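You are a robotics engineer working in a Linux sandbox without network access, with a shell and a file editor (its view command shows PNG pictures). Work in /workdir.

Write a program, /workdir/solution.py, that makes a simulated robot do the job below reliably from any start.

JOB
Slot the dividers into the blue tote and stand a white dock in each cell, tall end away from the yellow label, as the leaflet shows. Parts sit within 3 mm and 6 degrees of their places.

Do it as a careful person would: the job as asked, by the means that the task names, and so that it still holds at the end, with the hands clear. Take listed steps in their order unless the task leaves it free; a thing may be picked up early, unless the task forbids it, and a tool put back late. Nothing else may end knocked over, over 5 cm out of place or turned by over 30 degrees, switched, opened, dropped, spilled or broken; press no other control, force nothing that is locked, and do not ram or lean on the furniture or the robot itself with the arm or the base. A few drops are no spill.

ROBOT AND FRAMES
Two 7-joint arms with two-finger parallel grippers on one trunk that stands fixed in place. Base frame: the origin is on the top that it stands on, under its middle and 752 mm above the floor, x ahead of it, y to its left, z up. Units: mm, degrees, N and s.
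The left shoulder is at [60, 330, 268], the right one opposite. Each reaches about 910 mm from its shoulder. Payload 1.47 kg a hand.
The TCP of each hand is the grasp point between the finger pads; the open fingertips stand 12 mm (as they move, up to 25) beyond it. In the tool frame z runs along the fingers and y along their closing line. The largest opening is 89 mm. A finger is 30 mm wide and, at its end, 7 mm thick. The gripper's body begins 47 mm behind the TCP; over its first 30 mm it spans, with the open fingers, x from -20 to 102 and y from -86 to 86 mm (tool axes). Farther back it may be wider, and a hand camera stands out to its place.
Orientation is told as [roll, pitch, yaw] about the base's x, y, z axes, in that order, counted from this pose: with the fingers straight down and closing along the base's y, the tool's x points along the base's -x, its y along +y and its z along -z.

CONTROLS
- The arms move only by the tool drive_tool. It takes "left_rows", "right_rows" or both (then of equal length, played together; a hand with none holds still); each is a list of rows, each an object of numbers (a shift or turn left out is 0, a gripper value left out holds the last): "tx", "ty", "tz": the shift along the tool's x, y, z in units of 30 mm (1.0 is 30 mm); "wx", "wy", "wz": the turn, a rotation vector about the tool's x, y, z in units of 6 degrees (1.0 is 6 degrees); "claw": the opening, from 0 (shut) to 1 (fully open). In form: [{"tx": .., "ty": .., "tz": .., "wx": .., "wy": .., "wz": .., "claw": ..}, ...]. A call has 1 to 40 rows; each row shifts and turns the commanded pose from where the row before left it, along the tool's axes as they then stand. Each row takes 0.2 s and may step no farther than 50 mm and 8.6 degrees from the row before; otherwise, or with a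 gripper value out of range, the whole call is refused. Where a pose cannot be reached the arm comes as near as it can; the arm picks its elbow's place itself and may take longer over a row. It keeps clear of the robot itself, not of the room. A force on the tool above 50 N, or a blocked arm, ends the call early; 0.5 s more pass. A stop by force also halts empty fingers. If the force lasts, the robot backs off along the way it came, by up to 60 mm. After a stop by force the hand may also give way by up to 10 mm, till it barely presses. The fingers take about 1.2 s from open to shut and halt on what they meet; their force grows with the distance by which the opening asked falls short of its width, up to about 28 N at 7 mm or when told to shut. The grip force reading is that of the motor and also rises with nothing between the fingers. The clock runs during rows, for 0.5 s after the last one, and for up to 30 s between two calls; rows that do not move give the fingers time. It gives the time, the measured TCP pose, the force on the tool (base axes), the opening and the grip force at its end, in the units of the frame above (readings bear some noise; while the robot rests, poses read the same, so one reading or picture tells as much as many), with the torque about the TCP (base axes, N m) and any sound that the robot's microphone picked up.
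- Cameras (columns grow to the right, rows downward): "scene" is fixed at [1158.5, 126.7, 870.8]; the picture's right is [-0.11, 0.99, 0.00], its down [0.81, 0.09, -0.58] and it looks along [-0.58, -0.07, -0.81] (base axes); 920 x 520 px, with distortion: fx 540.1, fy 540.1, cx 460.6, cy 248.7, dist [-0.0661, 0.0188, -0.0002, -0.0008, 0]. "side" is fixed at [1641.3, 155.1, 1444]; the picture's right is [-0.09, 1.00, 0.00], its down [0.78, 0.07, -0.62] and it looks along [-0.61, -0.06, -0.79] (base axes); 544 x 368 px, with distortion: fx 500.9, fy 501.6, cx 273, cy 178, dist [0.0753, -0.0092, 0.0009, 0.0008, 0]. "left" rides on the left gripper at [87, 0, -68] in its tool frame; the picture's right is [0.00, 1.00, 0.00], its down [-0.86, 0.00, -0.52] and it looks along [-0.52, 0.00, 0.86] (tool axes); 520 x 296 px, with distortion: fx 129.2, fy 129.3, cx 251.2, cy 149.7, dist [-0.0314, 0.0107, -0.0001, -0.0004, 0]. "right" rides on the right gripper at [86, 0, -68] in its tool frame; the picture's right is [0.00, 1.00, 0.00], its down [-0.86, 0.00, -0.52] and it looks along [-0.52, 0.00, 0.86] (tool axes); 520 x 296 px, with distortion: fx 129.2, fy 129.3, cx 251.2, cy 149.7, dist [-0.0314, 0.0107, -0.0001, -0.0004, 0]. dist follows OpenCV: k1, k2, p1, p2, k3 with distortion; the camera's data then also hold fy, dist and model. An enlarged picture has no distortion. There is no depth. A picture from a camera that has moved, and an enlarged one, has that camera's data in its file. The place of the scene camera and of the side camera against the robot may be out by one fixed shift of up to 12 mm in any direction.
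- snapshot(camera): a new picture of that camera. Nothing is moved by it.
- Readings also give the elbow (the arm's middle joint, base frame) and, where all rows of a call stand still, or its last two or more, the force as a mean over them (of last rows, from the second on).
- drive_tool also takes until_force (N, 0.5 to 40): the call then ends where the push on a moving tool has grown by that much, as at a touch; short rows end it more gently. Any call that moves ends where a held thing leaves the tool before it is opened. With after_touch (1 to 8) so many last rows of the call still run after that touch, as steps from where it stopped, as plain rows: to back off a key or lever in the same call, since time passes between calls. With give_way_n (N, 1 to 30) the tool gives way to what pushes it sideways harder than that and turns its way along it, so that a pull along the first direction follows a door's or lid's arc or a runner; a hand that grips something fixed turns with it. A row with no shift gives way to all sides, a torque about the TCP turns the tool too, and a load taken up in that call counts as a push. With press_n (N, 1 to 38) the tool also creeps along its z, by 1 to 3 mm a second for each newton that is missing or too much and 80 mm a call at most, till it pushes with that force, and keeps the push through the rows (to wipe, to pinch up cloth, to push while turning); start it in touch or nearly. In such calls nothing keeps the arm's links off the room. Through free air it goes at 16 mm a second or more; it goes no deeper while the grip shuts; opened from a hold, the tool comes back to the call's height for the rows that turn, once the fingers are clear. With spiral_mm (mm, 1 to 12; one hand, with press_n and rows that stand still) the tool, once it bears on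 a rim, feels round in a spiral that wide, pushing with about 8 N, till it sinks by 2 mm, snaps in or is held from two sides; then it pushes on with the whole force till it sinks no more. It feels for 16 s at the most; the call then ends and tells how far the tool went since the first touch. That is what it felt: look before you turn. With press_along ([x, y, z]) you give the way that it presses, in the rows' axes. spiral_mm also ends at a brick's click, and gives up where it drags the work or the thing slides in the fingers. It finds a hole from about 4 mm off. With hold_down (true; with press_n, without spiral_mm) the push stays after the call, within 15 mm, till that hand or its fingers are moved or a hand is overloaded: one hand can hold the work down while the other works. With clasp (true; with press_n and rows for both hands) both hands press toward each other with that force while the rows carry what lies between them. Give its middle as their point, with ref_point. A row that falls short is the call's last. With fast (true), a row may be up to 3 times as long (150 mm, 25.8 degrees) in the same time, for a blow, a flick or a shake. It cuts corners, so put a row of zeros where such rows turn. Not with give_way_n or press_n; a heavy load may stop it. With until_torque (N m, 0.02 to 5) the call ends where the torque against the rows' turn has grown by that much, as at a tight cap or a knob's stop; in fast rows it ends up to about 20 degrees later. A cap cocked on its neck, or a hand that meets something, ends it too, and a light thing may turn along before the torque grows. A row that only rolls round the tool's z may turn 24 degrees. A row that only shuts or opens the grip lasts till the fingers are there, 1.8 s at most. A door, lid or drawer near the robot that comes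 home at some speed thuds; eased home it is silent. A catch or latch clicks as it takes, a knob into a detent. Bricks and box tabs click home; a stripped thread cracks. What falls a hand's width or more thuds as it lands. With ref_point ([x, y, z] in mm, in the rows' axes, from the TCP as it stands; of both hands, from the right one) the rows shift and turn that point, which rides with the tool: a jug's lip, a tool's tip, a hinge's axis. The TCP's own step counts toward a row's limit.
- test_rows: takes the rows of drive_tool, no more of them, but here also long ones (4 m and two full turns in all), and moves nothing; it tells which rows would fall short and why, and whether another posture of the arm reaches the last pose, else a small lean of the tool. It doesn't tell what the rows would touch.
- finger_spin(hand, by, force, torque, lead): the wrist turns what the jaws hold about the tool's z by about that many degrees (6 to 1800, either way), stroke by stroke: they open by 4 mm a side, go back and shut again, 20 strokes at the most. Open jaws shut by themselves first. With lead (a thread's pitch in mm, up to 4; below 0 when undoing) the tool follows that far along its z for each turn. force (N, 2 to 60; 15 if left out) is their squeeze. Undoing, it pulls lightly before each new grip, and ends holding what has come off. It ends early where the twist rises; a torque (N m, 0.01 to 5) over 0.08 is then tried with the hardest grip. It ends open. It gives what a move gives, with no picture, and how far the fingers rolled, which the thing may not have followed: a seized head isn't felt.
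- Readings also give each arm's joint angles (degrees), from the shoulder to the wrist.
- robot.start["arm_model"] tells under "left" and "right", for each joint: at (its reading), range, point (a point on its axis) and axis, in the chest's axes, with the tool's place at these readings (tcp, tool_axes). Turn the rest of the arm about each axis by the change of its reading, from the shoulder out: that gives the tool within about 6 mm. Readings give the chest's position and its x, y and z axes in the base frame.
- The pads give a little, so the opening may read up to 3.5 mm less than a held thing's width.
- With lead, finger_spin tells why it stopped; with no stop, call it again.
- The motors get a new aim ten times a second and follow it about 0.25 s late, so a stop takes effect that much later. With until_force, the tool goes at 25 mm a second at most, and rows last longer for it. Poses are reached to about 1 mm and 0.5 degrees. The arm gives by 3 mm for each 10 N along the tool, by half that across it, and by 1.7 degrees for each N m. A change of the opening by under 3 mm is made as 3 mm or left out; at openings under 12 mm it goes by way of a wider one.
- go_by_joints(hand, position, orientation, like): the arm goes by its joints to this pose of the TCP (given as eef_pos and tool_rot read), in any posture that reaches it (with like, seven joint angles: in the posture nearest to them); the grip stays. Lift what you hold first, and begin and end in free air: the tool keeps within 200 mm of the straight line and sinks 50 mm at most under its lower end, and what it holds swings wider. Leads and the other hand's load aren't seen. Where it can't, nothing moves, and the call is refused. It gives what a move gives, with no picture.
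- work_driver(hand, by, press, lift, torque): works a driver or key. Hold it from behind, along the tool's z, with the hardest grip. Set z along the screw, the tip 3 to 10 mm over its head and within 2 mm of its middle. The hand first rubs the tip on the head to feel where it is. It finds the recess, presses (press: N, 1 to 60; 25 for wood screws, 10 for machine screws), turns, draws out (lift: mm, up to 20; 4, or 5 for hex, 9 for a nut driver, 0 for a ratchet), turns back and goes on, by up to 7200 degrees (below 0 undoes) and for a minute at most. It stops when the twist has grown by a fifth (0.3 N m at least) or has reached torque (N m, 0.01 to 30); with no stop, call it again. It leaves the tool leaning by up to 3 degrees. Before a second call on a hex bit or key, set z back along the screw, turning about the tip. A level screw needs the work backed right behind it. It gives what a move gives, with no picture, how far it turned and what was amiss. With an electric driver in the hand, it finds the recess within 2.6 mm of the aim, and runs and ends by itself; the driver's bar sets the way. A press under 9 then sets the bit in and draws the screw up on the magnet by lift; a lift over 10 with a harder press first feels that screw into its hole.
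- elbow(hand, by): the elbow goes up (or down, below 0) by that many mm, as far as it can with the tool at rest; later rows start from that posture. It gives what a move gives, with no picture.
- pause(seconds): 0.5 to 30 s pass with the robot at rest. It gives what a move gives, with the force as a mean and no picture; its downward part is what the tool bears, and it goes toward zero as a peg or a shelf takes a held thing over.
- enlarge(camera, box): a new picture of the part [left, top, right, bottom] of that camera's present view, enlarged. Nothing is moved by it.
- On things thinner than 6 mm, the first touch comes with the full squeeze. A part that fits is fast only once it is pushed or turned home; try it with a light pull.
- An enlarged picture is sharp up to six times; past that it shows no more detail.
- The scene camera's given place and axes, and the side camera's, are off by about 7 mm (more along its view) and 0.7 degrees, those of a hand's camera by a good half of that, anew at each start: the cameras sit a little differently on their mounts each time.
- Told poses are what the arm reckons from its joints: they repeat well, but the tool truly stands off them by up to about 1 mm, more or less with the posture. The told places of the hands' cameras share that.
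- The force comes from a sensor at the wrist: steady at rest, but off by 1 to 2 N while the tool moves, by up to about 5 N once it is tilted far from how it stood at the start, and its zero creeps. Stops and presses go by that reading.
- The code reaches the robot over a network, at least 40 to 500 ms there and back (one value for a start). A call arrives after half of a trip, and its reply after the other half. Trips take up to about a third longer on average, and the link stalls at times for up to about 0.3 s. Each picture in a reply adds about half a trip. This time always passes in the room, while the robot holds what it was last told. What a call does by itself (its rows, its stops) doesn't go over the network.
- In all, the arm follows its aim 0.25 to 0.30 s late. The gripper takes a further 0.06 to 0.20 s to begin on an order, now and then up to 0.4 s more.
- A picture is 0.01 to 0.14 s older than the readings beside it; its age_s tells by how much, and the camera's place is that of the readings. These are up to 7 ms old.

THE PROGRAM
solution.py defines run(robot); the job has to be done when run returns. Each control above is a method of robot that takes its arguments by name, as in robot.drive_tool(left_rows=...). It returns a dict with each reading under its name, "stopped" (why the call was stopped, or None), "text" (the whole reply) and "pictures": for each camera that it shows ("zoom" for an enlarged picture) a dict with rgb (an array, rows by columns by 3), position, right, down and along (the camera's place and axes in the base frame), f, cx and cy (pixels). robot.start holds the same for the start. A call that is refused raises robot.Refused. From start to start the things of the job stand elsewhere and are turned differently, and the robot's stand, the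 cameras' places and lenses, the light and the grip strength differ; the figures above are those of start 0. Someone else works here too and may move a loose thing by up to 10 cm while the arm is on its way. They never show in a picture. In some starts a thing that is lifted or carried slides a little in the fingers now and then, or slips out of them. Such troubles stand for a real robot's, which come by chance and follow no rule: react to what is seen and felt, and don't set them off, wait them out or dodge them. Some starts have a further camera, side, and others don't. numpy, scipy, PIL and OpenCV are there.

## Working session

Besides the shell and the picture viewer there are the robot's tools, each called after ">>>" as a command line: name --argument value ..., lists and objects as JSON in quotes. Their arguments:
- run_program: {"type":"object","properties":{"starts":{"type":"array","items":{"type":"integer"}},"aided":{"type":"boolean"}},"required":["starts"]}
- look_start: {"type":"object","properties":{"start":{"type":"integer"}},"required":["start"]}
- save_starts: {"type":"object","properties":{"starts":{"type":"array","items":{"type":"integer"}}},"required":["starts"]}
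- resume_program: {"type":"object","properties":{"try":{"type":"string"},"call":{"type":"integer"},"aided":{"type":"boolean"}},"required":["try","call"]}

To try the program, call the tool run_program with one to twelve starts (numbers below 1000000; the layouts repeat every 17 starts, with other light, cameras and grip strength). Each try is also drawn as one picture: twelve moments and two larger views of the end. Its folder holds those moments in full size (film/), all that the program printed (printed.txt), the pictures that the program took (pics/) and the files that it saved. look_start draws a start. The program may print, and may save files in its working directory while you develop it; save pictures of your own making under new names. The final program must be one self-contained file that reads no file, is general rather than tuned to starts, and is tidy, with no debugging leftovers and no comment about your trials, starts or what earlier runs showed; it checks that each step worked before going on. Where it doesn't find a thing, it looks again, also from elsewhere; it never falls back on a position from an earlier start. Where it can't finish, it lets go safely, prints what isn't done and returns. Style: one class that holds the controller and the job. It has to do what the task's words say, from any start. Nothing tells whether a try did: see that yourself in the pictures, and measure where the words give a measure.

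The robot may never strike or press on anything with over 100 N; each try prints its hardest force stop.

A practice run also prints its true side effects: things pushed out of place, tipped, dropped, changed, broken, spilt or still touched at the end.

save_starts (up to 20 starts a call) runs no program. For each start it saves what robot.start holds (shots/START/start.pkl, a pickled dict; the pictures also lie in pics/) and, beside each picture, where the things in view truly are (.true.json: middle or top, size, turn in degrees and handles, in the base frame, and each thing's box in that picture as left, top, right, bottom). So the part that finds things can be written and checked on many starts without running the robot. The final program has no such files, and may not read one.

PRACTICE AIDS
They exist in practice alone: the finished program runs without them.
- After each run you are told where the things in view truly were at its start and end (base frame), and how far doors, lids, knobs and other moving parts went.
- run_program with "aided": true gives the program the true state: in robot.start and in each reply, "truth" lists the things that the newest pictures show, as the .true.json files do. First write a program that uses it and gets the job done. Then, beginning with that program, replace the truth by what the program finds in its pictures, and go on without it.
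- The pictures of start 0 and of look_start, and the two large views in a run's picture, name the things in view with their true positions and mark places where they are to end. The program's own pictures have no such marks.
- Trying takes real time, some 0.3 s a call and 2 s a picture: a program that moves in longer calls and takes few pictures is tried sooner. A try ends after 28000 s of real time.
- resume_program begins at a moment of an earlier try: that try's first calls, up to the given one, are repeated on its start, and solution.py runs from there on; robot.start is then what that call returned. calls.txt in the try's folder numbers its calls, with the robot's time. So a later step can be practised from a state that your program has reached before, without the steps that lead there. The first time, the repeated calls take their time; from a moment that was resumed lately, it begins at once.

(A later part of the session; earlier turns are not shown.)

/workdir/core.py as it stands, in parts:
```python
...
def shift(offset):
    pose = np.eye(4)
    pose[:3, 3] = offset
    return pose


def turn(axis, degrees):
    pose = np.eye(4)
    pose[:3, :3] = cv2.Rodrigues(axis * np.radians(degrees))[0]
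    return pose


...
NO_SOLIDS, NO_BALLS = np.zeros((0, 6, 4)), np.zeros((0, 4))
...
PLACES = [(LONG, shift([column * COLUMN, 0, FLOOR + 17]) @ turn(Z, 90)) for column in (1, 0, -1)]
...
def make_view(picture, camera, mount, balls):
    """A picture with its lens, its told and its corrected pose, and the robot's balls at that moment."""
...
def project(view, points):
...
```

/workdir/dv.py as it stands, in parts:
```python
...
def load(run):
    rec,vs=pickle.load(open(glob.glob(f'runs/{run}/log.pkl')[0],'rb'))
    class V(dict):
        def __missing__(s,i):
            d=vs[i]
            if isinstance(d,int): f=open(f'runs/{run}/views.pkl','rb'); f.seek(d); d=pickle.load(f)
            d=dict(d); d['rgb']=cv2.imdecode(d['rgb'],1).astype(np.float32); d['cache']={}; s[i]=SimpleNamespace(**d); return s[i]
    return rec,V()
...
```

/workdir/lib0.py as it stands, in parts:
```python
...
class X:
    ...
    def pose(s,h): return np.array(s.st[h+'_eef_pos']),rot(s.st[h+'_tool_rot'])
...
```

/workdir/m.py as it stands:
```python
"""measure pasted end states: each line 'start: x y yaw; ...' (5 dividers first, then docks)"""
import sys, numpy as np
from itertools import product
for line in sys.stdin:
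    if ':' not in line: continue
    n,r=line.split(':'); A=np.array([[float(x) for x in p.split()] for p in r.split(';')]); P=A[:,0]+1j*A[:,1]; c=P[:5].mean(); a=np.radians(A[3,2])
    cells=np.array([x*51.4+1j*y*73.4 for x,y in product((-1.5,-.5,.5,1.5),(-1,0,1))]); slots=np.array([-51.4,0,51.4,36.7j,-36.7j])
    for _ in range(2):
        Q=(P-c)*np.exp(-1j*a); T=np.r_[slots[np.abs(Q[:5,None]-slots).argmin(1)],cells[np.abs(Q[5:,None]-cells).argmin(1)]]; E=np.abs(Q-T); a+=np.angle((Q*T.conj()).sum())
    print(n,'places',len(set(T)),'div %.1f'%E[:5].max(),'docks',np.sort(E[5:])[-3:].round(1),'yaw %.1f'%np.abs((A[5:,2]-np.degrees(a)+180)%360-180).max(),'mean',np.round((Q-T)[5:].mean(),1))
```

>>> run_program --starts '[320,321,322,323,324,325,326,327,328,333]'

```text
start 320: the program ran to its end; ended at 848 s after 591 calls; force stops 0; side effects: none; picture: runs/043_start320/film.png
truly, at the start (base frame, mm): long divider middle [343.0, 140.0, 26.0], turned 50.0 degrees; long divider middle [314.0, 165.0, 26.0], turned 50.0 degrees; long divider middle [285.0, 189.0, 26.0], turned 50.0 degrees; cross divider middle [654.0, 506.0, 26.0], turned 50.0 degrees; cross divider middle [625.0, 531.0, 26.0], turned 50.0 degrees; white charging dock middle [535.0, 66.0, 33.0], turned 107.0 degrees; white charging dock middle [336.0, 26.0, 33.0], turned 83.0 degrees; white charging dock middle [401.0, -64.0, 32.0], turned 167.0 degrees; white charging dock middle [423.0, 169.0, 33.0], turned 138.0 degrees; white charging dock middle [393.0, 93.0, 33.0], turned 51.0 degrees; white charging dock middle [233.0, 196.0, 24.0], turned -38.0 degrees; white charging dock middle [785.0, 305.0, 29.0], turned 24.0 degrees; white charging dock middle [775.0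, 408.0, 33.0], turned 53.0 degrees; white charging dock middle [826.0, 467.0, 33.0], turned 54.0 degrees; white charging dock middle [659.0, 407.0, 33.0], turned 53.0 degrees; white charging dock middle [708.0, 464.0, 33.0], turned 48.0 degrees
truly, at the end (base frame, mm): long divider middle [514.0, 242.0, 30.0], turned 139.0 degrees; long divider middle [548.0, 282.0, 30.0], turned 139.0 degrees; long divider middle [581.0, 321.0, 30.0], turned 139.0 degrees; cross divider middle [576.0, 258.0, 30.0], turned 49.0 degrees; cross divider middle [520.0, 306.0, 30.0], turned 49.0 degrees; white charging dock middle [529.0, 262.0, 37.0], turned 51.0 degrees; white charging dock middle [542.0, 388.0, 37.0], turned 50.0 degrees; white charging dock middle [498.0, 223.0, 37.0], turned 50.0 degrees; white charging dock middle [474.0, 310.0, 37.0], turned 50.0 degrees; white charging dock middle [509.0, 349.0, 37.0], turned 50.0 degrees; white charging dock middle [441.0, 271.0, 37.0], turned 52.0 degrees; white charging dock middle [621.0, 254.0, 37.0], turned 48.0 degrees; white charging dock middle [554.0, 176.0, 37.0], turned 50.0 degrees; white charging dock middle [654.0, 293.0, 37.0], turned 49.0 degrees; white charging dock middle [565.0, 301.0, 37.0], turned 50.0 degrees; white charging dock middle [598.0, 340.0, 37.0], turned 49.0 degrees
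The tote is packed.

start 321: the program ran to its end; ended at 769 s after 594 calls; force stops 0; side effects: none; picture: runs/043_start321/film.png
truly, at the start (base frame, mm): long divider middle [347.0, 96.0, 24.0], turned 43.0 degrees; long divider middle [321.0, 124.0, 24.0], turned 43.0 degrees; long divider middle [295.0, 152.0, 24.0], turned 43.0 degrees; cross divider middle [700.0, 420.0, 24.0], turned 43.0 degrees; cross divider middle [675.0, 448.0, 24.0], turned 43.0 degrees; white charging dock middle [522.0, -3.0, 31.0], turned 58.0 degrees; white charging dock middle [447.0, -23.0, 31.0], turned 42.0 degrees; white charging dock middle [390.0, -103.0, 31.0], turned -40.0 degrees; white charging dock middle [197.0, 124.0, 22.0], turned -55.0 degrees; white charging dock middle [418.0, 84.0, 31.0], turned -138.0 degrees; white charging dock middle [318.0, -10.0, 31.0], turned -26.0 degrees; white charging dock middle [752.0, 256.0, 31.0], turned 43.0 degrees; white charging dock middle [808.0, 308.0, 31.0], turned 46.0 degrees; white charging dock middle [823.0, 430.0, 31.0], turned 51.0 degrees; white charging dock middle [693.0, 322.0, 31.0], turned 46.0 degrees; white charging dock middle [749.0, 372.0, 31.0], turned 40.0 degrees
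truly, at the end (base frame, mm): long divider middle [529.0, 176.0, 28.0], turned 133.0 degrees; long divider middle [567.0, 211.0, 28.0], turned 133.0 degrees; long divider middle [605.0, 245.0, 28.0], turned 133.0 degrees; cross divider middle [592.0, 183.0, 28.0], turned 43.0 degrees; cross divider middle [542.0, 237.0, 28.0], turned 43.0 degrees; white charging dock middle [548.0, 194.0, 35.0], turned 43.0 degrees; white charging dock middle [511.0, 160.0, 35.0], turned 42.0 degrees; white charging dock middle [498.0, 248.0, 35.0], turned 43.0 degrees; white charging dock middle [460.0, 214.0, 35.0], turned 42.0 degrees; white charging dock middle [574.0, 318.0, 35.0], turned 42.0 degrees; white charging dock middle [537.0, 282.0, 35.0], turned 43.0 degrees; white charging dock middle [597.0, 140.0, 35.0], turned 43.0 degrees; white charging dock middle [636.0, 173.0, 35.0], turned 43.0 degrees; white charging dock middle [673.0, 209.0, 35.0], turned 43.0 degrees; white charging dock middle [586.0, 229.0, 35.0], turned 43.0 degrees; white charging dock middle [559.0, 105.0, 35.0], turned 42.0 degrees
The tote is packed.

start 322: the program ran to its end; ended at 713 s after 533 calls; force stops 0; side effects: none; picture: runs/043_start322/film.png
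truly, at the start (base frame, mm): long divider middle [477.0, -132.0, 21.0], turned 94.0 degrees; long divider middle [439.0, -134.0, 21.0], turned 94.0 degrees; long divider middle [401.0, -137.0, 21.0], turned 94.0 degrees; cross divider middle [444.0, 347.0, 21.0], turned 94.0 degrees; cross divider middle [406.0, 344.0, 21.0], turned 94.0 degrees; white charging dock middle [627.0, -48.0, 28.0], turned 98.0 degrees; white charging dock middle [633.0, -128.0, 28.0], turned 94.0 degrees; white charging dock middle [674.0, -232.0, 27.0], turned -43.0 degrees; white charging dock middle [540.0, -55.0, 28.0], turned 98.0 degrees; white charging dock middle [545.0, -131.0, 28.0], turned 95.0 degrees; white charging dock middle [550.0, -207.0, 28.0], turned 91.0 degrees; white charging dock middle [626.0, 289.0, 28.0], turned -74.0 degrees; white charging dock middle [667.0, 380.0, 23.0], turned 96.0 degrees; white charging dock middle [594.0, 470.0, 28.0], turned 52.0 degrees; white charging dock middle [496.0, 281.0, 28.0], turned -87.0 degrees; white charging dock middle [557.0, 363.0, 28.0], turned -4.0 degrees
truly, at the end (base frame, mm): long divider middle [529.0, 60.0, 25.0], turned -176.0 degrees; long divider middle [525.0, 111.0, 25.0], turned -176.0 degrees; long divider middle [521.0, 163.0, 25.0], turned -176.0 degrees; cross divider middle [561.0, 113.0, 25.0], turned 94.0 degrees; cross divider middle [488.0, 109.0, 25.0], turned 94.0 degrees; white charging dock middle [593.0, 192.0, 32.0], turned 93.0 degrees; white charging dock middle [603.0, 40.0, 32.0], turned 95.0 degrees; white charging dock middle [596.0, 143.0, 32.0], turned 94.0 degrees; white charging dock middle [523.0, 137.0, 32.0], turned 95.0 degrees; white charging dock middle [530.0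, 35.0, 32.0], turned 95.0 degrees; white charging dock middle [445.0, 185.0, 32.0], turned 95.0 degrees; white charging dock middle [521.0, 189.0, 32.0], turned 94.0 degrees; white charging dock middle [600.0, 91.0, 32.0], turned 94.0 degrees; white charging dock middle [527.0, 85.0, 32.0], turned 94.0 degrees; white charging dock middle [456.0, 29.0, 32.0], turned 93.0 degrees; white charging dock middle [450.0, 132.0, 32.0], turned 93.0 degrees
The tote is packed.

start 323: the program ran to its end; ended at 1204 s after 726 calls; force stops 0; side effects: none; picture: runs/043_start323/film.png
truly, at the start (base frame, mm): long divider middle [318.0, 38.0, 19.0], turned 38.0 degrees; long divider middle [295.0, 68.0, 19.0], turned 38.0 degrees; long divider middle [271.0, 98.0, 19.0], turned 38.0 degrees; cross divider middle [695.0, 335.0, 19.0], turned 38.0 degrees; cross divider middle [671.0, 365.0, 19.0], turned 38.0 degrees; white charging dock middle [472.0, -39.0, 26.0], turned 43.0 degrees; white charging dock middle [410.0, -89.0, 26.0], turned 38.0 degrees; white charging dock middle [353.0, -134.0, 26.0], turned 42.0 degrees; white charging dock middle [417.0, 30.0, 26.0], turned 42.0 degrees; white charging dock middle [357.0, -18.0, 26.0], turned 40.0 degrees; white charging dock middle [306.0, -55.0, 26.0], turned 34.0 degrees; white charging dock middle [788.0, 116.0, 22.0], turned -122.0 degrees; white charging dock middle [829.0, 196.0, 26.0], turned 180.0 degrees; white charging dock middle [893.0, 266.0, 26.0], turned 12.0 degrees; white charging dock middle [680.0, 237.0, 26.0], turned 42.0 degrees; white charging dock middle [739.0, 284.0, 26.0], turned 36.0 degrees
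truly, at the end (base frame, mm): long divider middle [506.0, 104.0, 23.0], turned 128.0 degrees; long divider middle [546.0, 135.0, 23.0], turned 128.0 degrees; long divider middle [586.0, 167.0, 23.0], turned 128.0 degrees; cross divider middle [569.0, 107.0, 23.0], turned 38.0 degrees; cross divider middle [523.0, 164.0, 23.0], turned 38.0 degrees; white charging dock middle [525.0, 120.0, 30.0], turned 38.0 degrees; white charging dock middle [521.0, 209.0, 30.0], turned 38.0 degrees; white charging dock middle [440.0, 145.0, 30.0], turned 38.0 degrees; white charging dock middle [485.0, 88.0, 30.0], turned 39.0 degrees; white charging dock middle [560.0, 241.0, 30.0], turned 38.0 degrees; white charging dock middle [480.0, 177.0, 30.0], turned 38.0 degrees; white charging dock middle [571.0, 61.0, 30.0], turned 38.0 degrees; white charging dock middle [612.0, 93.0, 30.0], turned 38.0 degrees; white charging dock middle [652.0, 127.0, 30.0], turned 39.0 degrees; white charging dock middle [565.0, 152.0, 30.0], turned 39.0 degrees; white charging dock middle [606.0, 184.0, 30.0], turned 39.0 degrees
Setback: a dock slipped out.
Setback: a dock slipped out.
The tote is packed.

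start 324: the program ran to its end; ended at 1008 s after 699 calls; force stops 0; side effects: none; picture: runs/043_start324/film.png
truly, at the start (base frame, mm): long divider middle [313.0, 102.0, 25.0], turned 44.0 degrees; long divider middle [287.0, 129.0, 25.0], turned 44.0 degrees; long divider middle [260.0, 156.0, 25.0], turned 44.0 degrees; cross divider middle [657.0, 437.0, 25.0], turned 44.0 degrees; cross divider middle [631.0, 464.0, 25.0], turned 44.0 degrees; white charging dock middle [474.0, 41.0, 32.0], turned 49.0 degrees; white charging dock middle [417.0, -15.0, 32.0], turned 44.0 degrees; white charging dock middle [386.0, -89.0, 32.0], turned 91.0 degrees; white charging dock middle [413.0, 104.0, 32.0], turned 48.0 degrees; white charging dock middle [358.0, 51.0, 32.0], turned 46.0 degrees; white charging dock middle [303.0, -3.0, 32.0], turned 42.0 degrees; white charging dock middle [748.0, 231.0, 30.0], turned -149.0 degrees; white charging dock middle [768.0, 327.0, 32.0], turned 47.0 degrees; white charging dock middle [814.0, 416.0, 32.0], turned -58.0 degrees; white charging dock middle [676.0, 298.0, 32.0], turned 129.0 degrees; white charging dock middle [707.0, 390.0, 32.0], turned 42.0 degrees
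truly, at the end (base frame, mm): long divider middle [492.0, 187.0, 29.0], turned 134.0 degrees; long divider middle [529.0, 223.0, 29.0], turned 134.0 degrees; long divider middle [566.0, 258.0, 29.0], turned 134.0 degrees; cross divider middle [554.0, 196.0, 29.0], turned 44.0 degrees; cross divider middle [504.0, 249.0, 29.0], turned 44.0 degrees; white charging dock middle [510.0, 205.0, 36.0], turned 45.0 degrees; white charging dock middle [474.0, 169.0, 36.0], turned 45.0 degrees; white charging dock middle [423.0, 221.0, 36.0], turned 45.0 degrees; white charging dock middle [534.0, 329.0, 36.0], turned 44.0 degrees; white charging dock middle [459.0, 258.0, 36.0], turned 45.0 degrees; white charging dock middle [497.0, 293.0, 36.0], turned 44.0 degrees; white charging dock middle [562.0, 152.0, 36.0], turned 44.0 degrees; white charging dock middle [599.0, 187.0, 36.0], turned 44.0 degrees; white charging dock middle [638.0, 222.0, 36.0], turned 44.0 degrees; white charging dock middle [548.0, 241.0, 36.0], turned 43.0 degrees; white charging dock middle [525.0, 116.0, 36.0], turned 45.0 degrees
Setback: a dock is not where it was.
Setback: a dock slipped out.
The tote is packed.

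start 325: the program ran to its end; ended at 854 s after 584 calls; force stops 0; side effects: none; picture: runs/043_start325/film.png
truly, at the start (base frame, mm): long divider middle [363.0, 131.0, 22.0], turned 47.0 degrees; long divider middle [335.0, 157.0, 22.0], turned 47.0 degrees; long divider middle [307.0, 184.0, 22.0], turned 47.0 degrees; cross divider middle [692.0, 481.0, 22.0], turned 47.0 degrees; cross divider middle [664.0, 507.0, 22.0], turned 47.0 degrees; white charging dock middle [549.0, 50.0, 28.0], turned 40.0 degrees; white charging dock middle [472.0, 20.0, 29.0], turned 46.0 degrees; white charging dock middle [422.0, -33.0, 29.0], turned 50.0 degrees; white charging dock middle [462.0, 138.0, 29.0], turned 50.0 degrees; white charging dock middle [401.0, 88.0, 29.0], turned -170.0 degrees; white charging dock middle [357.0, 27.0, 29.0], turned 44.0 degrees; white charging dock middle [755.0, 321.0, 29.0], turned 48.0 degrees; white charging dock middle [808.0, 376.0, 29.0], turned 50.0 degrees; white charging dock middle [861.0, 433.0, 29.0], turned 51.0 degrees; white charging dock middle [692.0, 382.0, 29.0], turned 50.0 degrees; white charging dock middle [743.0, 436.0, 29.0], turned 45.0 degrees
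truly, at the end (base frame, mm): long divider middle [539.0, 224.0, 26.0], turned 137.0 degrees; long divider middle [574.0, 262.0, 26.0], turned 137.0 degrees; long divider middle [609.0, 299.0, 26.0], turned 137.0 degrees; cross divider middle [601.0, 236.0, 26.0], turned 47.0 degrees; cross divider middle [547.0, 287.0, 26.0], turned 47.0 degrees; white charging dock middle [556.0, 244.0, 33.0], turned 47.0 degrees; white charging dock middle [521.0, 206.0, 33.0], turned 48.0 degrees; white charging dock middle [572.0, 369.0, 33.0], turned 47.0 degrees; white charging dock middle [538.0, 331.0, 33.0], turned 47.0 degrees; white charging dock middle [467.0, 255.0, 33.0], turned 47.0 degrees; white charging dock middle [503.0, 293.0, 33.0], turned 47.0 degrees; white charging dock middle [626.0, 318.0, 33.0], turned 46.0 degrees; white charging dock middle [610.0, 193.0, 33.0], turned 47.0 degrees; white charging dock middle [680.0, 267.0, 33.0], turned 46.0 degrees; white charging dock middle [591.0, 281.0, 33.0], turned 47.0 degrees; white charging dock middle [575.0, 157.0, 33.0], turned 48.0 degrees
Setback: a dock could not be gripped.
The tote is packed.

start 326: the program ran to its end; ended at 847 s after 579 calls; force stops 0; side effects: none; picture: runs/043_start326/film.png
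truly, at the start (base frame, mm): long divider middle [260.0, -131.0, 22.0], turned 0.0 degrees; long divider middle [260.0, -93.0, 22.0], turned 0.0 degrees; long divider middle [260.0, -55.0, 22.0], turned 0.0 degrees; cross divider middle [740.0, -131.0, 22.0], turned 0.0 degrees; cross divider middle [740.0, -93.0, 22.0], turned 0.0 degrees; white charging dock middle [333.0, -287.0, 30.0], turned 4.0 degrees; white charging dock middle [253.0, -287.0, 30.0], turned 0.0 degrees; white charging dock middle [181.0, -287.0, 30.0], turned 3.0 degrees; white charging dock middle [332.0, -199.0, 30.0], turned 4.0 degrees; white charging dock middle [256.0, -199.0, 30.0], turned 1.0 degrees; white charging dock middle [180.0, -199.0, 30.0], turned -3.0 degrees; white charging dock middle [667.0, -287.0, 30.0], turned 1.0 degrees; white charging dock middle [743.0, -287.0, 30.0], turned 3.0 degrees; white charging dock middle [821.0, -287.0, 30.0], turned 4.0 degrees; white charging dock middle [667.0, -199.0, 30.0], turned 3.0 degrees; white charging dock middle [743.0, -199.0, 30.0], turned -2.0 degrees
truly, at the end (base frame, mm): long divider middle [551.0, -194.0, 26.0], turned -90.0 degrees; long divider middle [500.0, -195.0, 26.0], turned -90.0 degrees; long divider middle [448.0, -194.0, 26.0], turned -90.0 degrees; cross divider middle [500.0, -158.0, 26.0], turned 0.0 degrees; cross divider middle [500.0, -231.0, 26.0], turned 0.0 degrees; white charging dock middle [422.0, -194.0, 34.0], turned -1.0 degrees; white charging dock middle [525.0, -122.0, 34.0], turned 1.0 degrees; white charging dock middle [423.0, -120.0, 34.0], turned 0.0 degrees; white charging dock middle [474.0, -196.0, 34.0], turned 0.0 degrees; white charging dock middle [576.0, -121.0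, 34.0], turned 1.0 degrees; white charging dock middle [474.0, -121.0, 34.0], turned 0.0 degrees; white charging dock middle [525.0, -195.0, 34.0], turned 0.0 degrees; white charging dock middle [422.0, -267.0, 34.0], turned 0.0 degrees; white charging dock middle [576.0, -267.0, 34.0], turned -1.0 degrees; white charging dock middle [577.0, -195.0, 34.0], turned -1.0 degrees; white charging dock middle [473.0, -269.0, 34.0], turned 0.0 degrees
Setback: a dock could not be gripped.
The tote is packed.

start 327: the program ran to its end; ended at 823 s after 569 calls; force stops 0; side effects: none; picture: runs/043_start327/film.png
truly, at the start (base frame, mm): long divider middle [359.0, 72.0, 25.0], turned 50.0 degrees; long divider middle [330.0, 97.0, 25.0], turned 50.0 degrees; long divider middle [301.0, 121.0, 25.0], turned 50.0 degrees; cross divider middle [669.0, 438.0, 25.0], turned 50.0 degrees; cross divider middle [640.0, 463.0, 25.0], turned 50.0 degrees; white charging dock middle [525.0, 27.0, 32.0], turned 54.0 degrees; white charging dock middle [473.0, -34.0, 32.0], turned 49.0 degrees; white charging dock middle [446.0, -116.0, 32.0], turned -9.0 degrees; white charging dock middle [457.0, 84.0, 32.0], turned 53.0 degrees; white charging dock middle [408.0, 25.0, 32.0], turned 51.0 degrees; white charging dock middle [349.0, -42.0, 32.0], turned 14.0 degrees; white charging dock middle [741.0, 282.0, 32.0], turned 51.0 degrees; white charging dock middle [788.0, 324.0, 32.0], turned 39.0 degrees; white charging dock middle [883.0, 393.0, 31.0], turned -89.0 degrees; white charging dock middle [674.0, 339.0, 32.0], turned 53.0 degrees; white charging dock middle [723.0, 397.0, 32.0], turned 48.0 degrees
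truly, at the end (base frame, mm): long divider middle [529.0, 174.0, 29.0], turned 139.0 degrees; long divider middle [562.0, 213.0, 29.0], turned 140.0 degrees; long divider middle [596.0, 252.0, 29.0], turned 140.0 degrees; cross divider middle [591.0, 189.0, 29.0], turned 49.0 degrees; cross divider middle [535.0, 237.0, 29.0], turned 50.0 degrees; white charging dock middle [546.0, 194.0, 36.0], turned 50.0 degrees; white charging dock middle [513.0, 155.0, 36.0], turned 50.0 degrees; white charging dock middle [489.0, 242.0, 36.0], turned 51.0 degrees; white charging dock middle [557.0, 319.0, 36.0], turned 50.0 degrees; white charging dock middle [523.0, 281.0, 36.0], turned 50.0 degrees; white charging dock middle [456.0, 202.0, 36.0], turned 50.0 degrees; white charging dock middle [568.0, 107.0, 36.0], turned 50.0 degrees; white charging dock middle [635.0, 186.0, 36.0], turned 51.0 degrees; white charging dock middle [669.0, 224.0, 36.0], turned 50.0 degrees; white charging dock middle [580.0, 232.0, 36.0], turned 49.0 degrees; white charging dock middle [612.0, 271.0, 36.0], turned 50.0 degrees
The tote is packed.

start 328: the program ran to its end; ended at 1073 s after 715 calls; force stops 0; side effects: none; picture: runs/043_start328/film.png
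truly, at the start (base frame, mm): long divider middle [358.0, 35.0, 25.0], turned 38.0 degrees; long divider middle [335.0, 65.0, 25.0], turned 38.0 degrees; long divider middle [311.0, 95.0, 25.0], turned 38.0 degrees; cross divider middle [736.0, 331.0, 25.0], turned 38.0 degrees; cross divider middle [712.0, 361.0, 25.0], turned 38.0 degrees; white charging dock middle [512.0, -43.0, 32.0], turned 43.0 degrees; white charging dock middle [449.0, -92.0, 32.0], turned 38.0 degrees; white charging dock middle [382.0, -176.0, 32.0], turned 56.0 degrees; white charging dock middle [457.0, 26.0, 32.0], turned 42.0 degrees; white charging dock middle [397.0, -21.0, 32.0], turned 39.0 degrees; white charging dock middle [337.0, -68.0, 32.0], turned 35.0 degrees; white charging dock middle [775.0, 163.0, 32.0], turned 39.0 degrees; white charging dock middle [859.0, 157.0, 29.0], turned 33.0 degrees; white charging dock middle [702.0, 415.0, 32.0], turned 105.0 degrees; white charging dock middle [721.0, 233.0, 32.0], turned 42.0 degrees; white charging dock middle [780.0, 279.0, 32.0], turned 36.0 degrees
truly, at the end (base frame, mm): long divider middle [546.0, 100.0, 29.0], turned 128.0 degrees; long divider middle [587.0, 132.0, 29.0], turned -52.0 degrees; long divider middle [628.0, 164.0, 29.0], turned 128.0 degrees; cross divider middle [609.0, 103.0, 29.0], turned 38.0 degrees; cross divider middle [564.0, 161.0, 29.0], turned 38.0 degrees; white charging dock middle [566.0, 118.0, 36.0], turned 39.0 degrees; white charging dock middle [562.0, 206.0, 36.0], turned 38.0 degrees; white charging dock middle [480.0, 142.0, 36.0], turned 39.0 degrees; white charging dock middle [527.0, 84.0, 36.0], turned 38.0 degrees; white charging dock middle [602.0, 237.0, 36.0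], turned 38.0 degrees; white charging dock middle [521.0, 174.0, 36.0], turned 38.0 degrees; white charging dock middle [612.0, 59.0, 36.0], turned 37.0 degrees; white charging dock middle [653.0, 91.0, 36.0], turned 37.0 degrees; white charging dock middle [607.0, 148.0, 36.0], turned 39.0 degrees; white charging dock middle [648.0, 180.0, 36.0], turned 38.0 degrees; white charging dock middle [569.0, 27.0, 36.0], turned 37.0 degrees
Setback: a dock slipped out.
Setback: a dock slipped out.
Setback: a dock is not where it was.
Setback: a dock slipped out.
The tote is packed.

start 333: the program ran to its end; ended at 964 s after 595 calls; force stops 0; side effects: none; picture: runs/043_start333/film.png
truly, at the start (base frame, mm): long divider middle [270.0, 98.0, 25.0], turned 41.0 degrees; long divider middle [245.0, 127.0, 25.0], turned 41.0 degrees; long divider middle [220.0, 156.0, 25.0], turned 41.0 degrees; cross divider middle [633.0, 413.0, 25.0], turned 41.0 degrees; cross divider middle [608.0, 442.0, 25.0], turned 41.0 degrees; white charging dock middle [428.0, 28.0, 32.0], turned 45.0 degrees; white charging dock middle [367.0, -24.0, 32.0], turned 41.0 degrees; white charging dock middle [313.0, -71.0, 32.0], turned 44.0 degrees; white charging dock middle [370.0, 95.0, 32.0], turned 45.0 degrees; white charging dock middle [312.0, 45.0, 32.0], turned 42.0 degrees; white charging dock middle [254.0, -5.0, 32.0], turned 38.0 degrees; white charging dock middle [663.0, 238.0, 32.0], turned 28.0 degrees; white charging dock middle [737.0, 298.0, 32.0], turned 44.0 degrees; white charging dock middle [803.0, 336.0, 32.0], turned -124.0 degrees; white charging dock middle [623.0, 315.0, 32.0], turned 44.0 degrees; white charging dock middle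 [679.0, 364.0, 32.0], turned 39.0 degrees
truly, at the end (base frame, mm): long divider middle [455.0, 174.0, 29.0], turned 131.0 degrees; long divider middle [494.0, 208.0, 29.0], turned 131.0 degrees; long divider middle [533.0, 241.0, 29.0], turned 131.0 degrees; cross divider middle [517.0, 179.0, 29.0], turned 41.0 degrees; cross divider middle [470.0, 235.0, 29.0], turned 41.0 degrees; white charging dock middle [475.0, 190.0, 36.0], turned 42.0 degrees; white charging dock middle [435.0, 158.0, 36.0], turned 42.0 degrees; white charging dock middle [387.0, 212.0, 36.0], turned 42.0 degrees; white charging dock middle [504.0, 313.0, 36.0], turned 42.0 degrees; white charging dock middle [465.0, 279.0, 36.0], turned 42.0 degrees; white charging dock middle [425.0, 246.0, 36.0], turned 42.0 degrees; white charging dock middle [551.0, 257.0, 36.0], turned 42.0 degrees; white charging dock middle [522.0, 135.0, 36.0], turned 41.0 degrees; white charging dock middle [600.0, 202.0, 36.0], turned 40.0 degrees; white charging dock middle [513.0, 224.0, 36.0], turned 42.0 degrees; white charging dock middle [484.0, 101.0, 36.0], turned 41.0 degrees
The tote is packed.
```

```bash
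cd /workdir && cmp solution.py runs/043_start333/solution.py && cat > v/e43.txt <<'E'
320: 514 242 139;548 282 139;581 321 139;576 258 49;520 306 49;529 262 51;542 388 50;498 223 50;474 310 50;509 349 50;441 271 52;621 254 48;554 176 50;654 293 49;565 301 50;598 340 49
321: 529 176 133;567 211 133;605 245 133;592 183 43;542 237 43;548 194 43;511 160 42;498 248 43;460 214 42;574 318 42;537 282 43;597 140 43;636 173 43;673 209 43;586 229 43;559 105 42
322: 529 60 -176;525 111 -176;521 163 -176;561 113 94;488 109 94;593 192 93;603 40 95;596 143 94;523 137 95;530 35 95;445 185 95;521 189 94;600 91 94;527 85 94;456 29 93;450 132 93
323: 506 104 128;546 135 128;586 167 128;569 107 38;523 164 38;525 120 38;521 209 38;440 145 38;485 88 39;560 241 38;480 177 38;571 61 38;612 93 38;652 127 39;565 152 39;606 184 39
324: 492 187 134;529 223 134;566 258 134;554 196 44;504 249 44;510 205 45;474 169 45;423 221 45;534 329 44;459 258 45;497 293 44;562 152 44;599 187 44;638 222 44;548 241 43;525 116 45
325: 539 224 137;574 262 137;609 299 137;601 236 47;547 287 47;556 244 47;521 206 48;572 369 47;538 331 47;467 255 47;503 293 47;626 318 46;610 193 47;680 267 46;591 281 47;575 157 48
326: 551 -194 -90;500 -195 -90;448 -194 -90;500 -158 0;500 -231 0;422 -194 -1;525 -122 1;423 -120 0;474 -196 0;576 -121 1;474 -121 0;525 -195 0;422 -267 0;576 -267 -1;577 -195 -1;473 -269 0
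327: 529 174 139;562 213 140;596 252 140;591 189 49;535 237 50;546 194 50;513 155 50;489 242 51;557 319 50;523 281 50;456 202 50;568 107 50;635 186 51;669 224 50;580 232 49;612 271 50
328: 546 100 128;587 132 -52;628 164 128;609 103 38;564 161 38;566 118 39;562 206 38;480 142 39;527 84 38;602 237 38;521 174 38;612 59 37;653 91 37;607 148 39;648 180 38;569 27 37
333: 455 174 131;494 208 131;533 241 131;517 179 41;470 235 41;475 190 42;435 158 42;387 212 42;504 313 42;465 279 42;425 246 42;551 257 42;522 135 41;600 202 40;513 224 42;484 101 41
E
python3 m.py < v/e43.txt; rm -f v/a.png; python3 - <<'E'
import cv2,glob,json,re,numpy as np
from core import *
np.set_printoptions(precision=1,suppress=True)
ims=[]
for line in open('v/e43.txt'):
    n,r=line.split(':'); A=np.array([[float(x) for x in p.split()] for p in r.split(';')]); c=A[:5,:2].mean(0)
    z={320:30,321:28,322:25,323:23,324:29,325:26,326:26,327:29,328:29,333:29}[int(n)]-21
    T=shift([*c,z])@turn(Z,A[3,2])
    fs=sorted(glob.glob(f'runs/043_start{n}/pics/*_zoom.png'),key=lambda f:int(f.split('/')[-1].split('_')[0]))[-4:]
    V=[]
    for f in fs:
        j=json.load(open(f[:-3]+'json')); j['rgb']=cv2.imread(f)[...,::-1]; V.append(make_view(j,'x',np.zeros(6),NO_BALLS))
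    H=[v for v in V if v.pose[2,3]<400]; v=H[-2]
    P=[T@p for k,p in PLACES[5:]]; i=int(np.argmax([np.linalg.norm(A[5:,:2]-p[:2,3],axis=1).min() for p in P]))
    F=[u for u in V if u.pose[2,3]>=400]; F=sorted(F,key=lambda u:u.pose[2,3])[0] if len(F)==2 and abs(F[0].pose[2,3]-F[1].pose[2,3])>1 else F[-1]
    im=np.ascontiguousarray(F.rgb[...,::-1].astype(np.uint8)); q=project(F,P[i][:3,3]+20*Z); cv2.circle(im,tuple(q.astype(int).tolist()),8,(0,0,255),-1)
    im=cv2.resize(im,(500,290)); cv2.putText(im,f'{n} cell {i}',(5,20),0,0.7,(0,255,255),2); ims.append(im)
while len(ims)%3: ims.append(ims[0]*0)
cv2.imwrite('v/a.png',np.vstack([np.hstack(ims[i:i+3]) for i in range(0,len(ims),3)]))
E
```

```text
320 places 16 div 0.8 docks [1.  1.3 2.1] yaw 2.5 mean (-0.1+0.1j)
321 places 16 div 0.6 docks [1.3 1.6 1.8] yaw 0.7 mean (0.5+0.7j)
322 places 16 div 0.8 docks [1.3 1.6 2.3] yaw 1.2 mean (0.4+0j)
323 places 16 div 0.6 docks [1.1 1.1 1.3] yaw 0.5 mean (-0.1+0.4j)
324 places 16 div 0.5 docks [0.8 1.1 2.8] yaw 1.1 mean (0.2-0.5j)
325 places 16 div 0.6 docks [1.3 1.4 1.8] yaw 1.1 mean (0.1+0.6j)
326 places 16 div 0.6 docks [1.2 1.6 1.7] yaw 1.2 mean (-0.5-0.2j)
327 places 16 div 0.6 docks [0.9 1.2 1.4] yaw 1.5 mean (0.1+0.3j)
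328 places 16 div 0.8 docks [1.3 1.9 2.3] yaw 1.0 mean (0.1+0.4j)
333 places 16 div 1.0 docks [1.2 1.3 1.4] yaw 1.1 mean (-0.4-0j)
```

View /workdir/v/a.png

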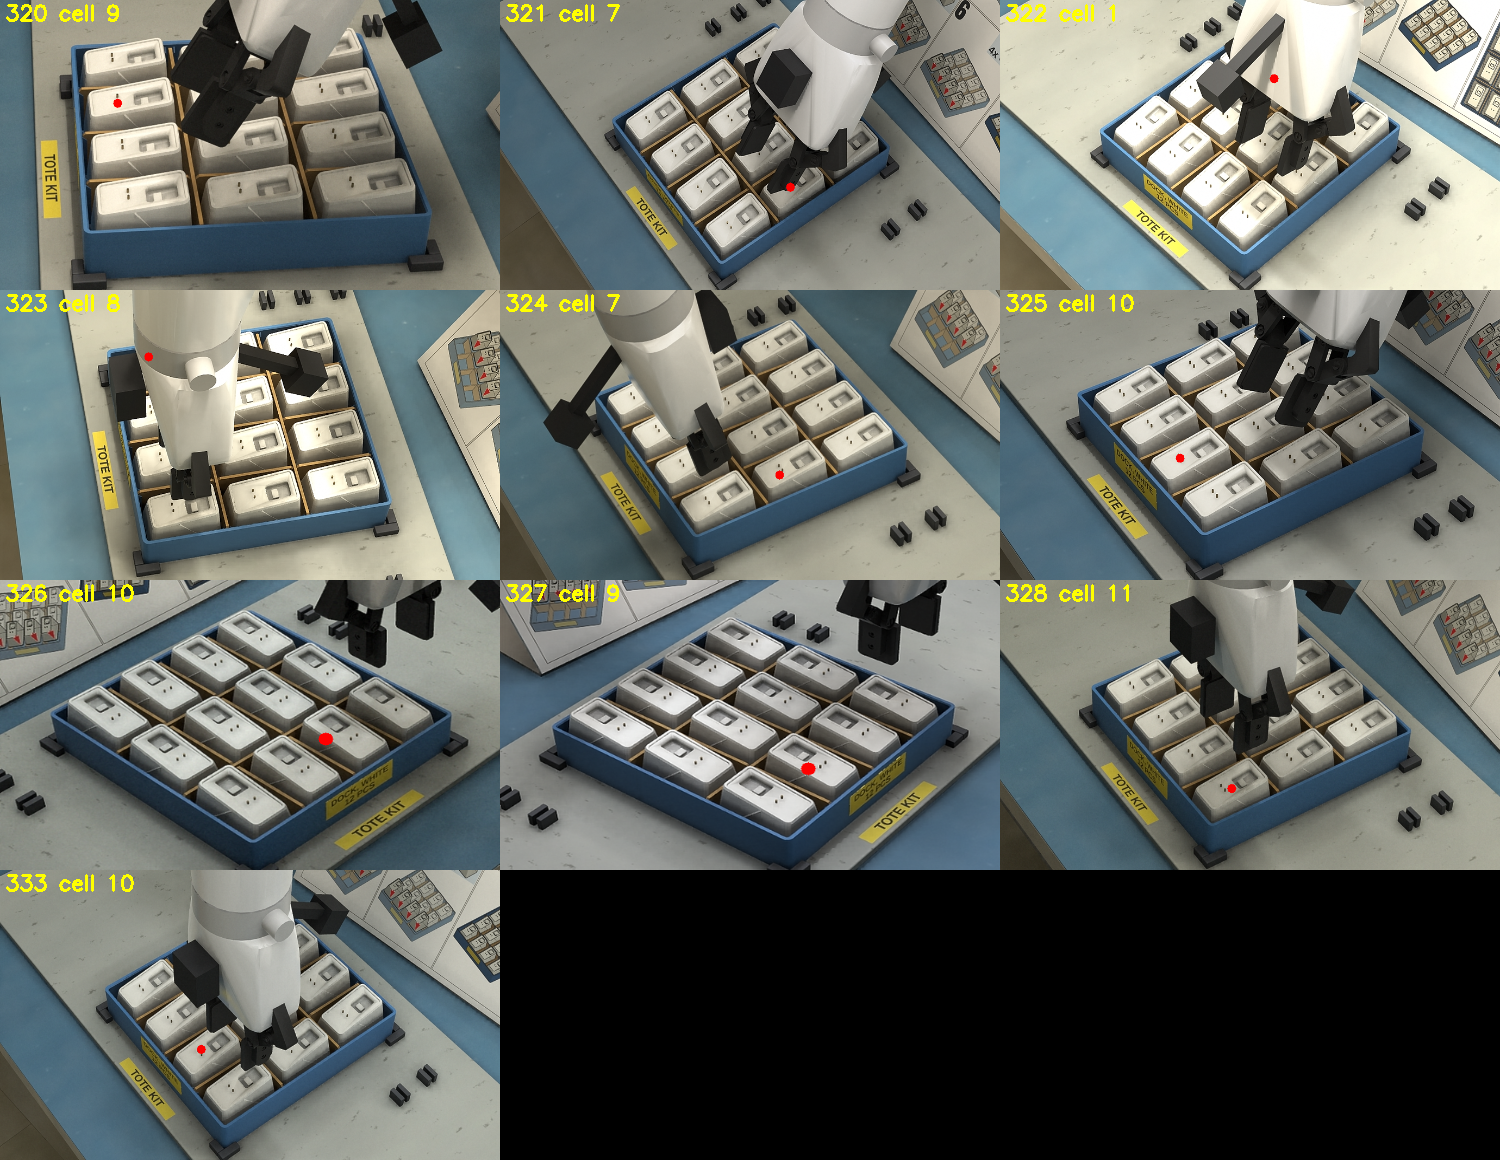

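```bash
cd /workdir && rm -f v/a.png; python3 - <<'E'
import cv2,glob,json,numpy as np
from core import *
ims=[]
for n,c in ((321,(567,211,40)),(322,(525,111,40)),(323,(546,135,40)),(324,(529,223,40))):
    im=cv2.imread(sorted(glob.glob(f'runs/043_start{n}/film/*.png'))[-1]); print(im.shape)
    im=cv2.resize(im,(1600,904),interpolation=cv2.INTER_CUBIC)[150:760,400:1200].copy(); cv2.putText(im,str(n),(5,25),0,0.9,(0,255,255),2); ims.append(im)
cv2.imwrite('v/a.png',np.vstack([np.hstack(ims[i:i+2]) for i in (0,2)]))
E
cat ev.py | head -40; ls -d runs/03[3-9]_* runs/02[6-9]_* | cut -d_ -f1 | uniq -c
```

```text
(400, 640, 3)
(400, 640, 3)
(400, 640, 3)
(400, 640, 3)
"""true final errors of seated parts from aided logs: python3 ev.py RUN [v]"""
from dv import *
def errs(T,G):
    out=[]
    for t in T:
        k=next(k for k in (DOCK,LONG,CROSS) if k.name in t['name']); P=inverse(G)@shift(t['centre'])@turn(Z,t['yaw'])
        i=min((i for i in range(17) if PLACES[i][0] is k),key=lambda i:np.linalg.norm(PLACES[i][1][:3,3]-P[:3,3])); m=360 if k is DOCK else 180
        out.append(np.r_[i,P[:3,3]-PLACES[i][1][:3,3],(step_between(PLACES[i][1],P)[5]+m/2)%m-m/2])
    return np.array(out)
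if __name__=='__main__':
  A=[];B=[]
  for run in runs(sys.argv[1]):
    rec,V=load(run); G=true_tote(rec); F=rec[-1]['tote']; T=next(r['truth'] for r in rec[::-1] if len(r['truth'])>=16); E=errs([t for t in T if 'dock' in t['name'] or 'divider' in t['name']],G); D=E[E[:,0]>4]; d=np.hypot(D[:,1],D[:,2])
    print(run[4:],'mean',D[:,1:].mean(0),'sd',D[:,1:].std(0),'worst',np.sort(d)[-3:],'yaw %.0f'%np.abs(D[:,4]).max(),'div %.1f'%np.linalg.norm(E[E[:,0]<5,1:4],axis=1).max())
    if d.max()<6:
      A+=list(D)
      for a,b in zip(rec,rec[1:]):
        if a['who']=='line_up' and b['who']=='put' and a['kind']=='dock' and np.abs(step_between(F,b['pose'])[:2]).max()<100:
            n=lambda r:min((t for t in r['truth']),key=lambda t:np.linalg.norm(t['centre']-r['out'][:3,3])); q=step_between(F,b['pose'])[:2]
            row=np.r_[step_between(F,a['out'])[:2]-q,step_between(G,shift(n(a)['centre']))[:2]-q,step_between(F,b['out'])[:2]-q,step_between(G,shift(n(b)['centre']))[:2]-q]
            if np.abs(row).max()<8: B.append(row)
  A=np.array(A); B=np.array(B); rms=lambda x:np.round(np.r_[x.mean(0),x.std(0)],2).tolist()
  print('all',rms(A[:,1:3]),'hover seen',rms(B[:,:2]),'hover true',rms(B[:,2:4]),'hover vis err',rms(B[:,:2]-B[:,2:4]),'put vis err',rms(B[:,4:6]-B[:,6:8]),'hover->put true',rms(B[:,6:8]-B[:,2:4]),'seen',rms(B[:,4:6]-B[:,:2]),'put seen',rms(B[:,4:6]),sep='\n' if 0 else ' ')
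  if len(sys.argv)>2:
    for i in range(5,17): print(PLACES[i][1][:2,3],rms(A[A[:,0]==i,1:3]))
     12 runs/026
      1 runs/027
      1 runs/028
      1 runs/029
     10 runs/033
      1 runs/034
     10 runs/035
      1 runs/036
      1 runs/037
      8 runs/038
      8 runs/039
```

View /workdir/v/a.png

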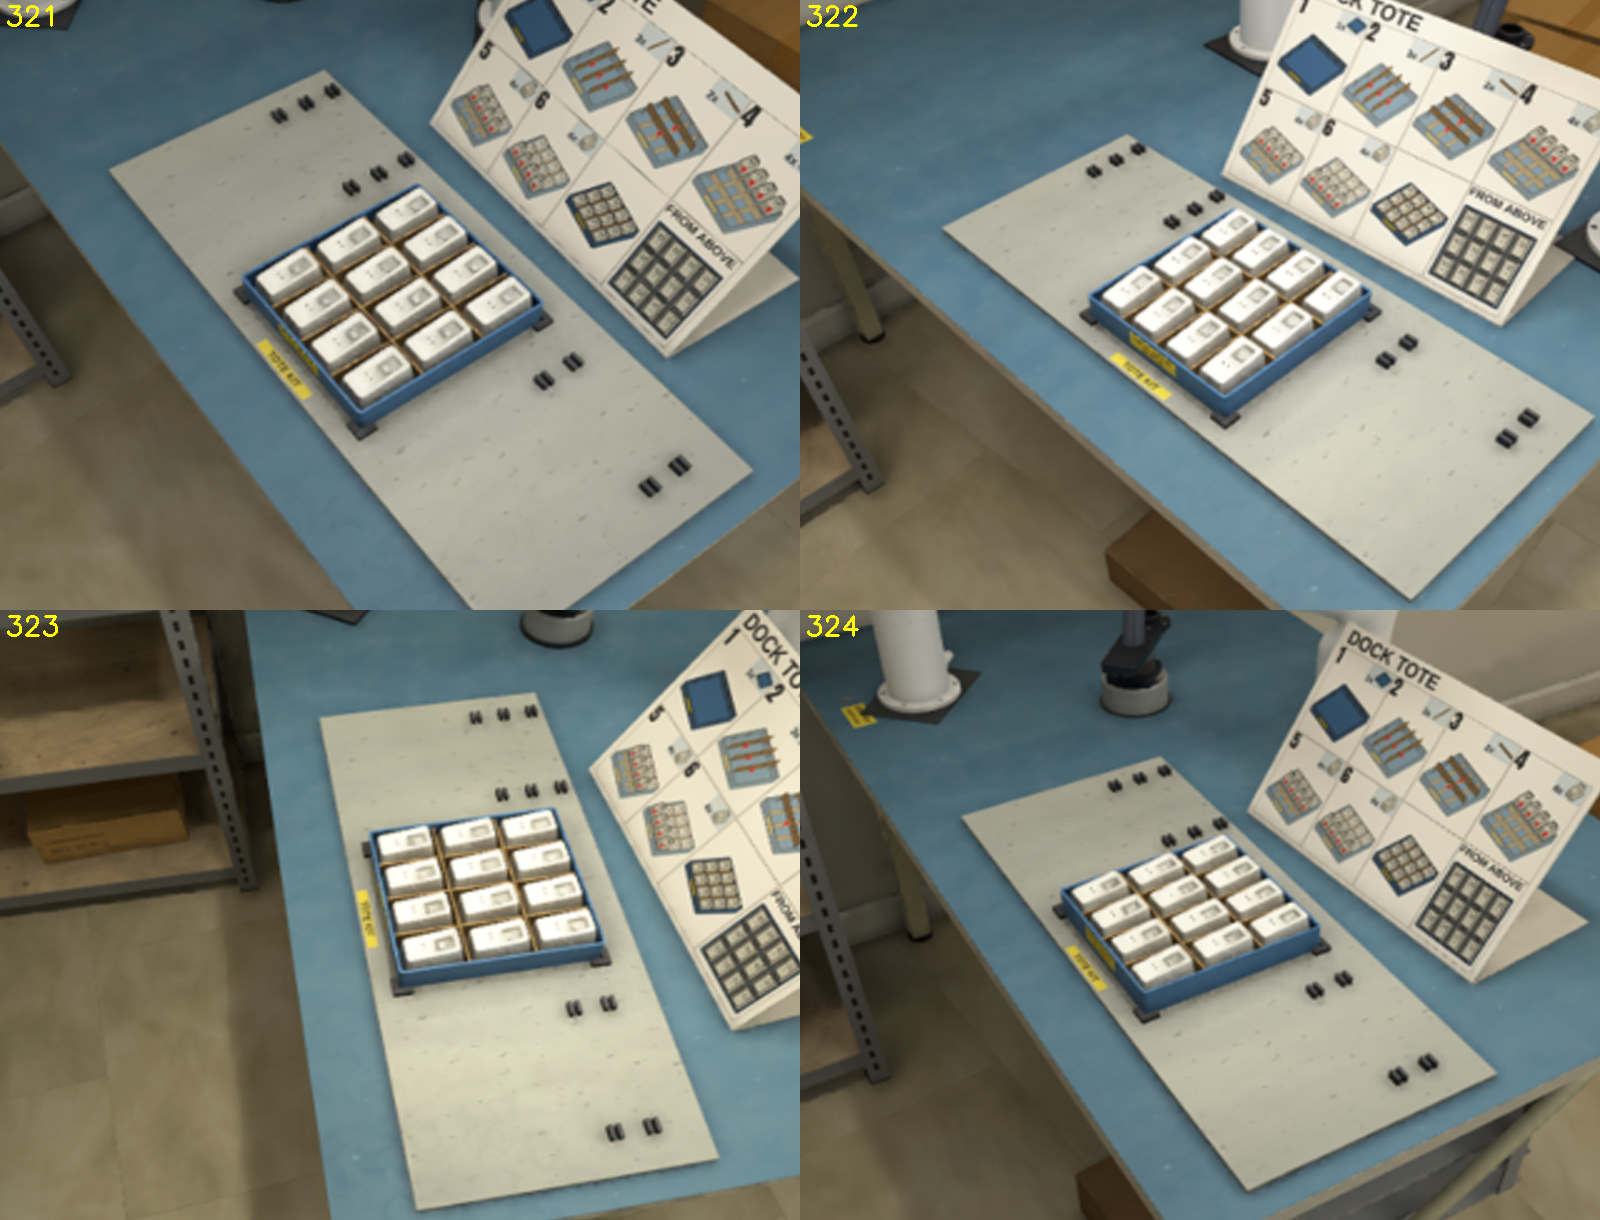

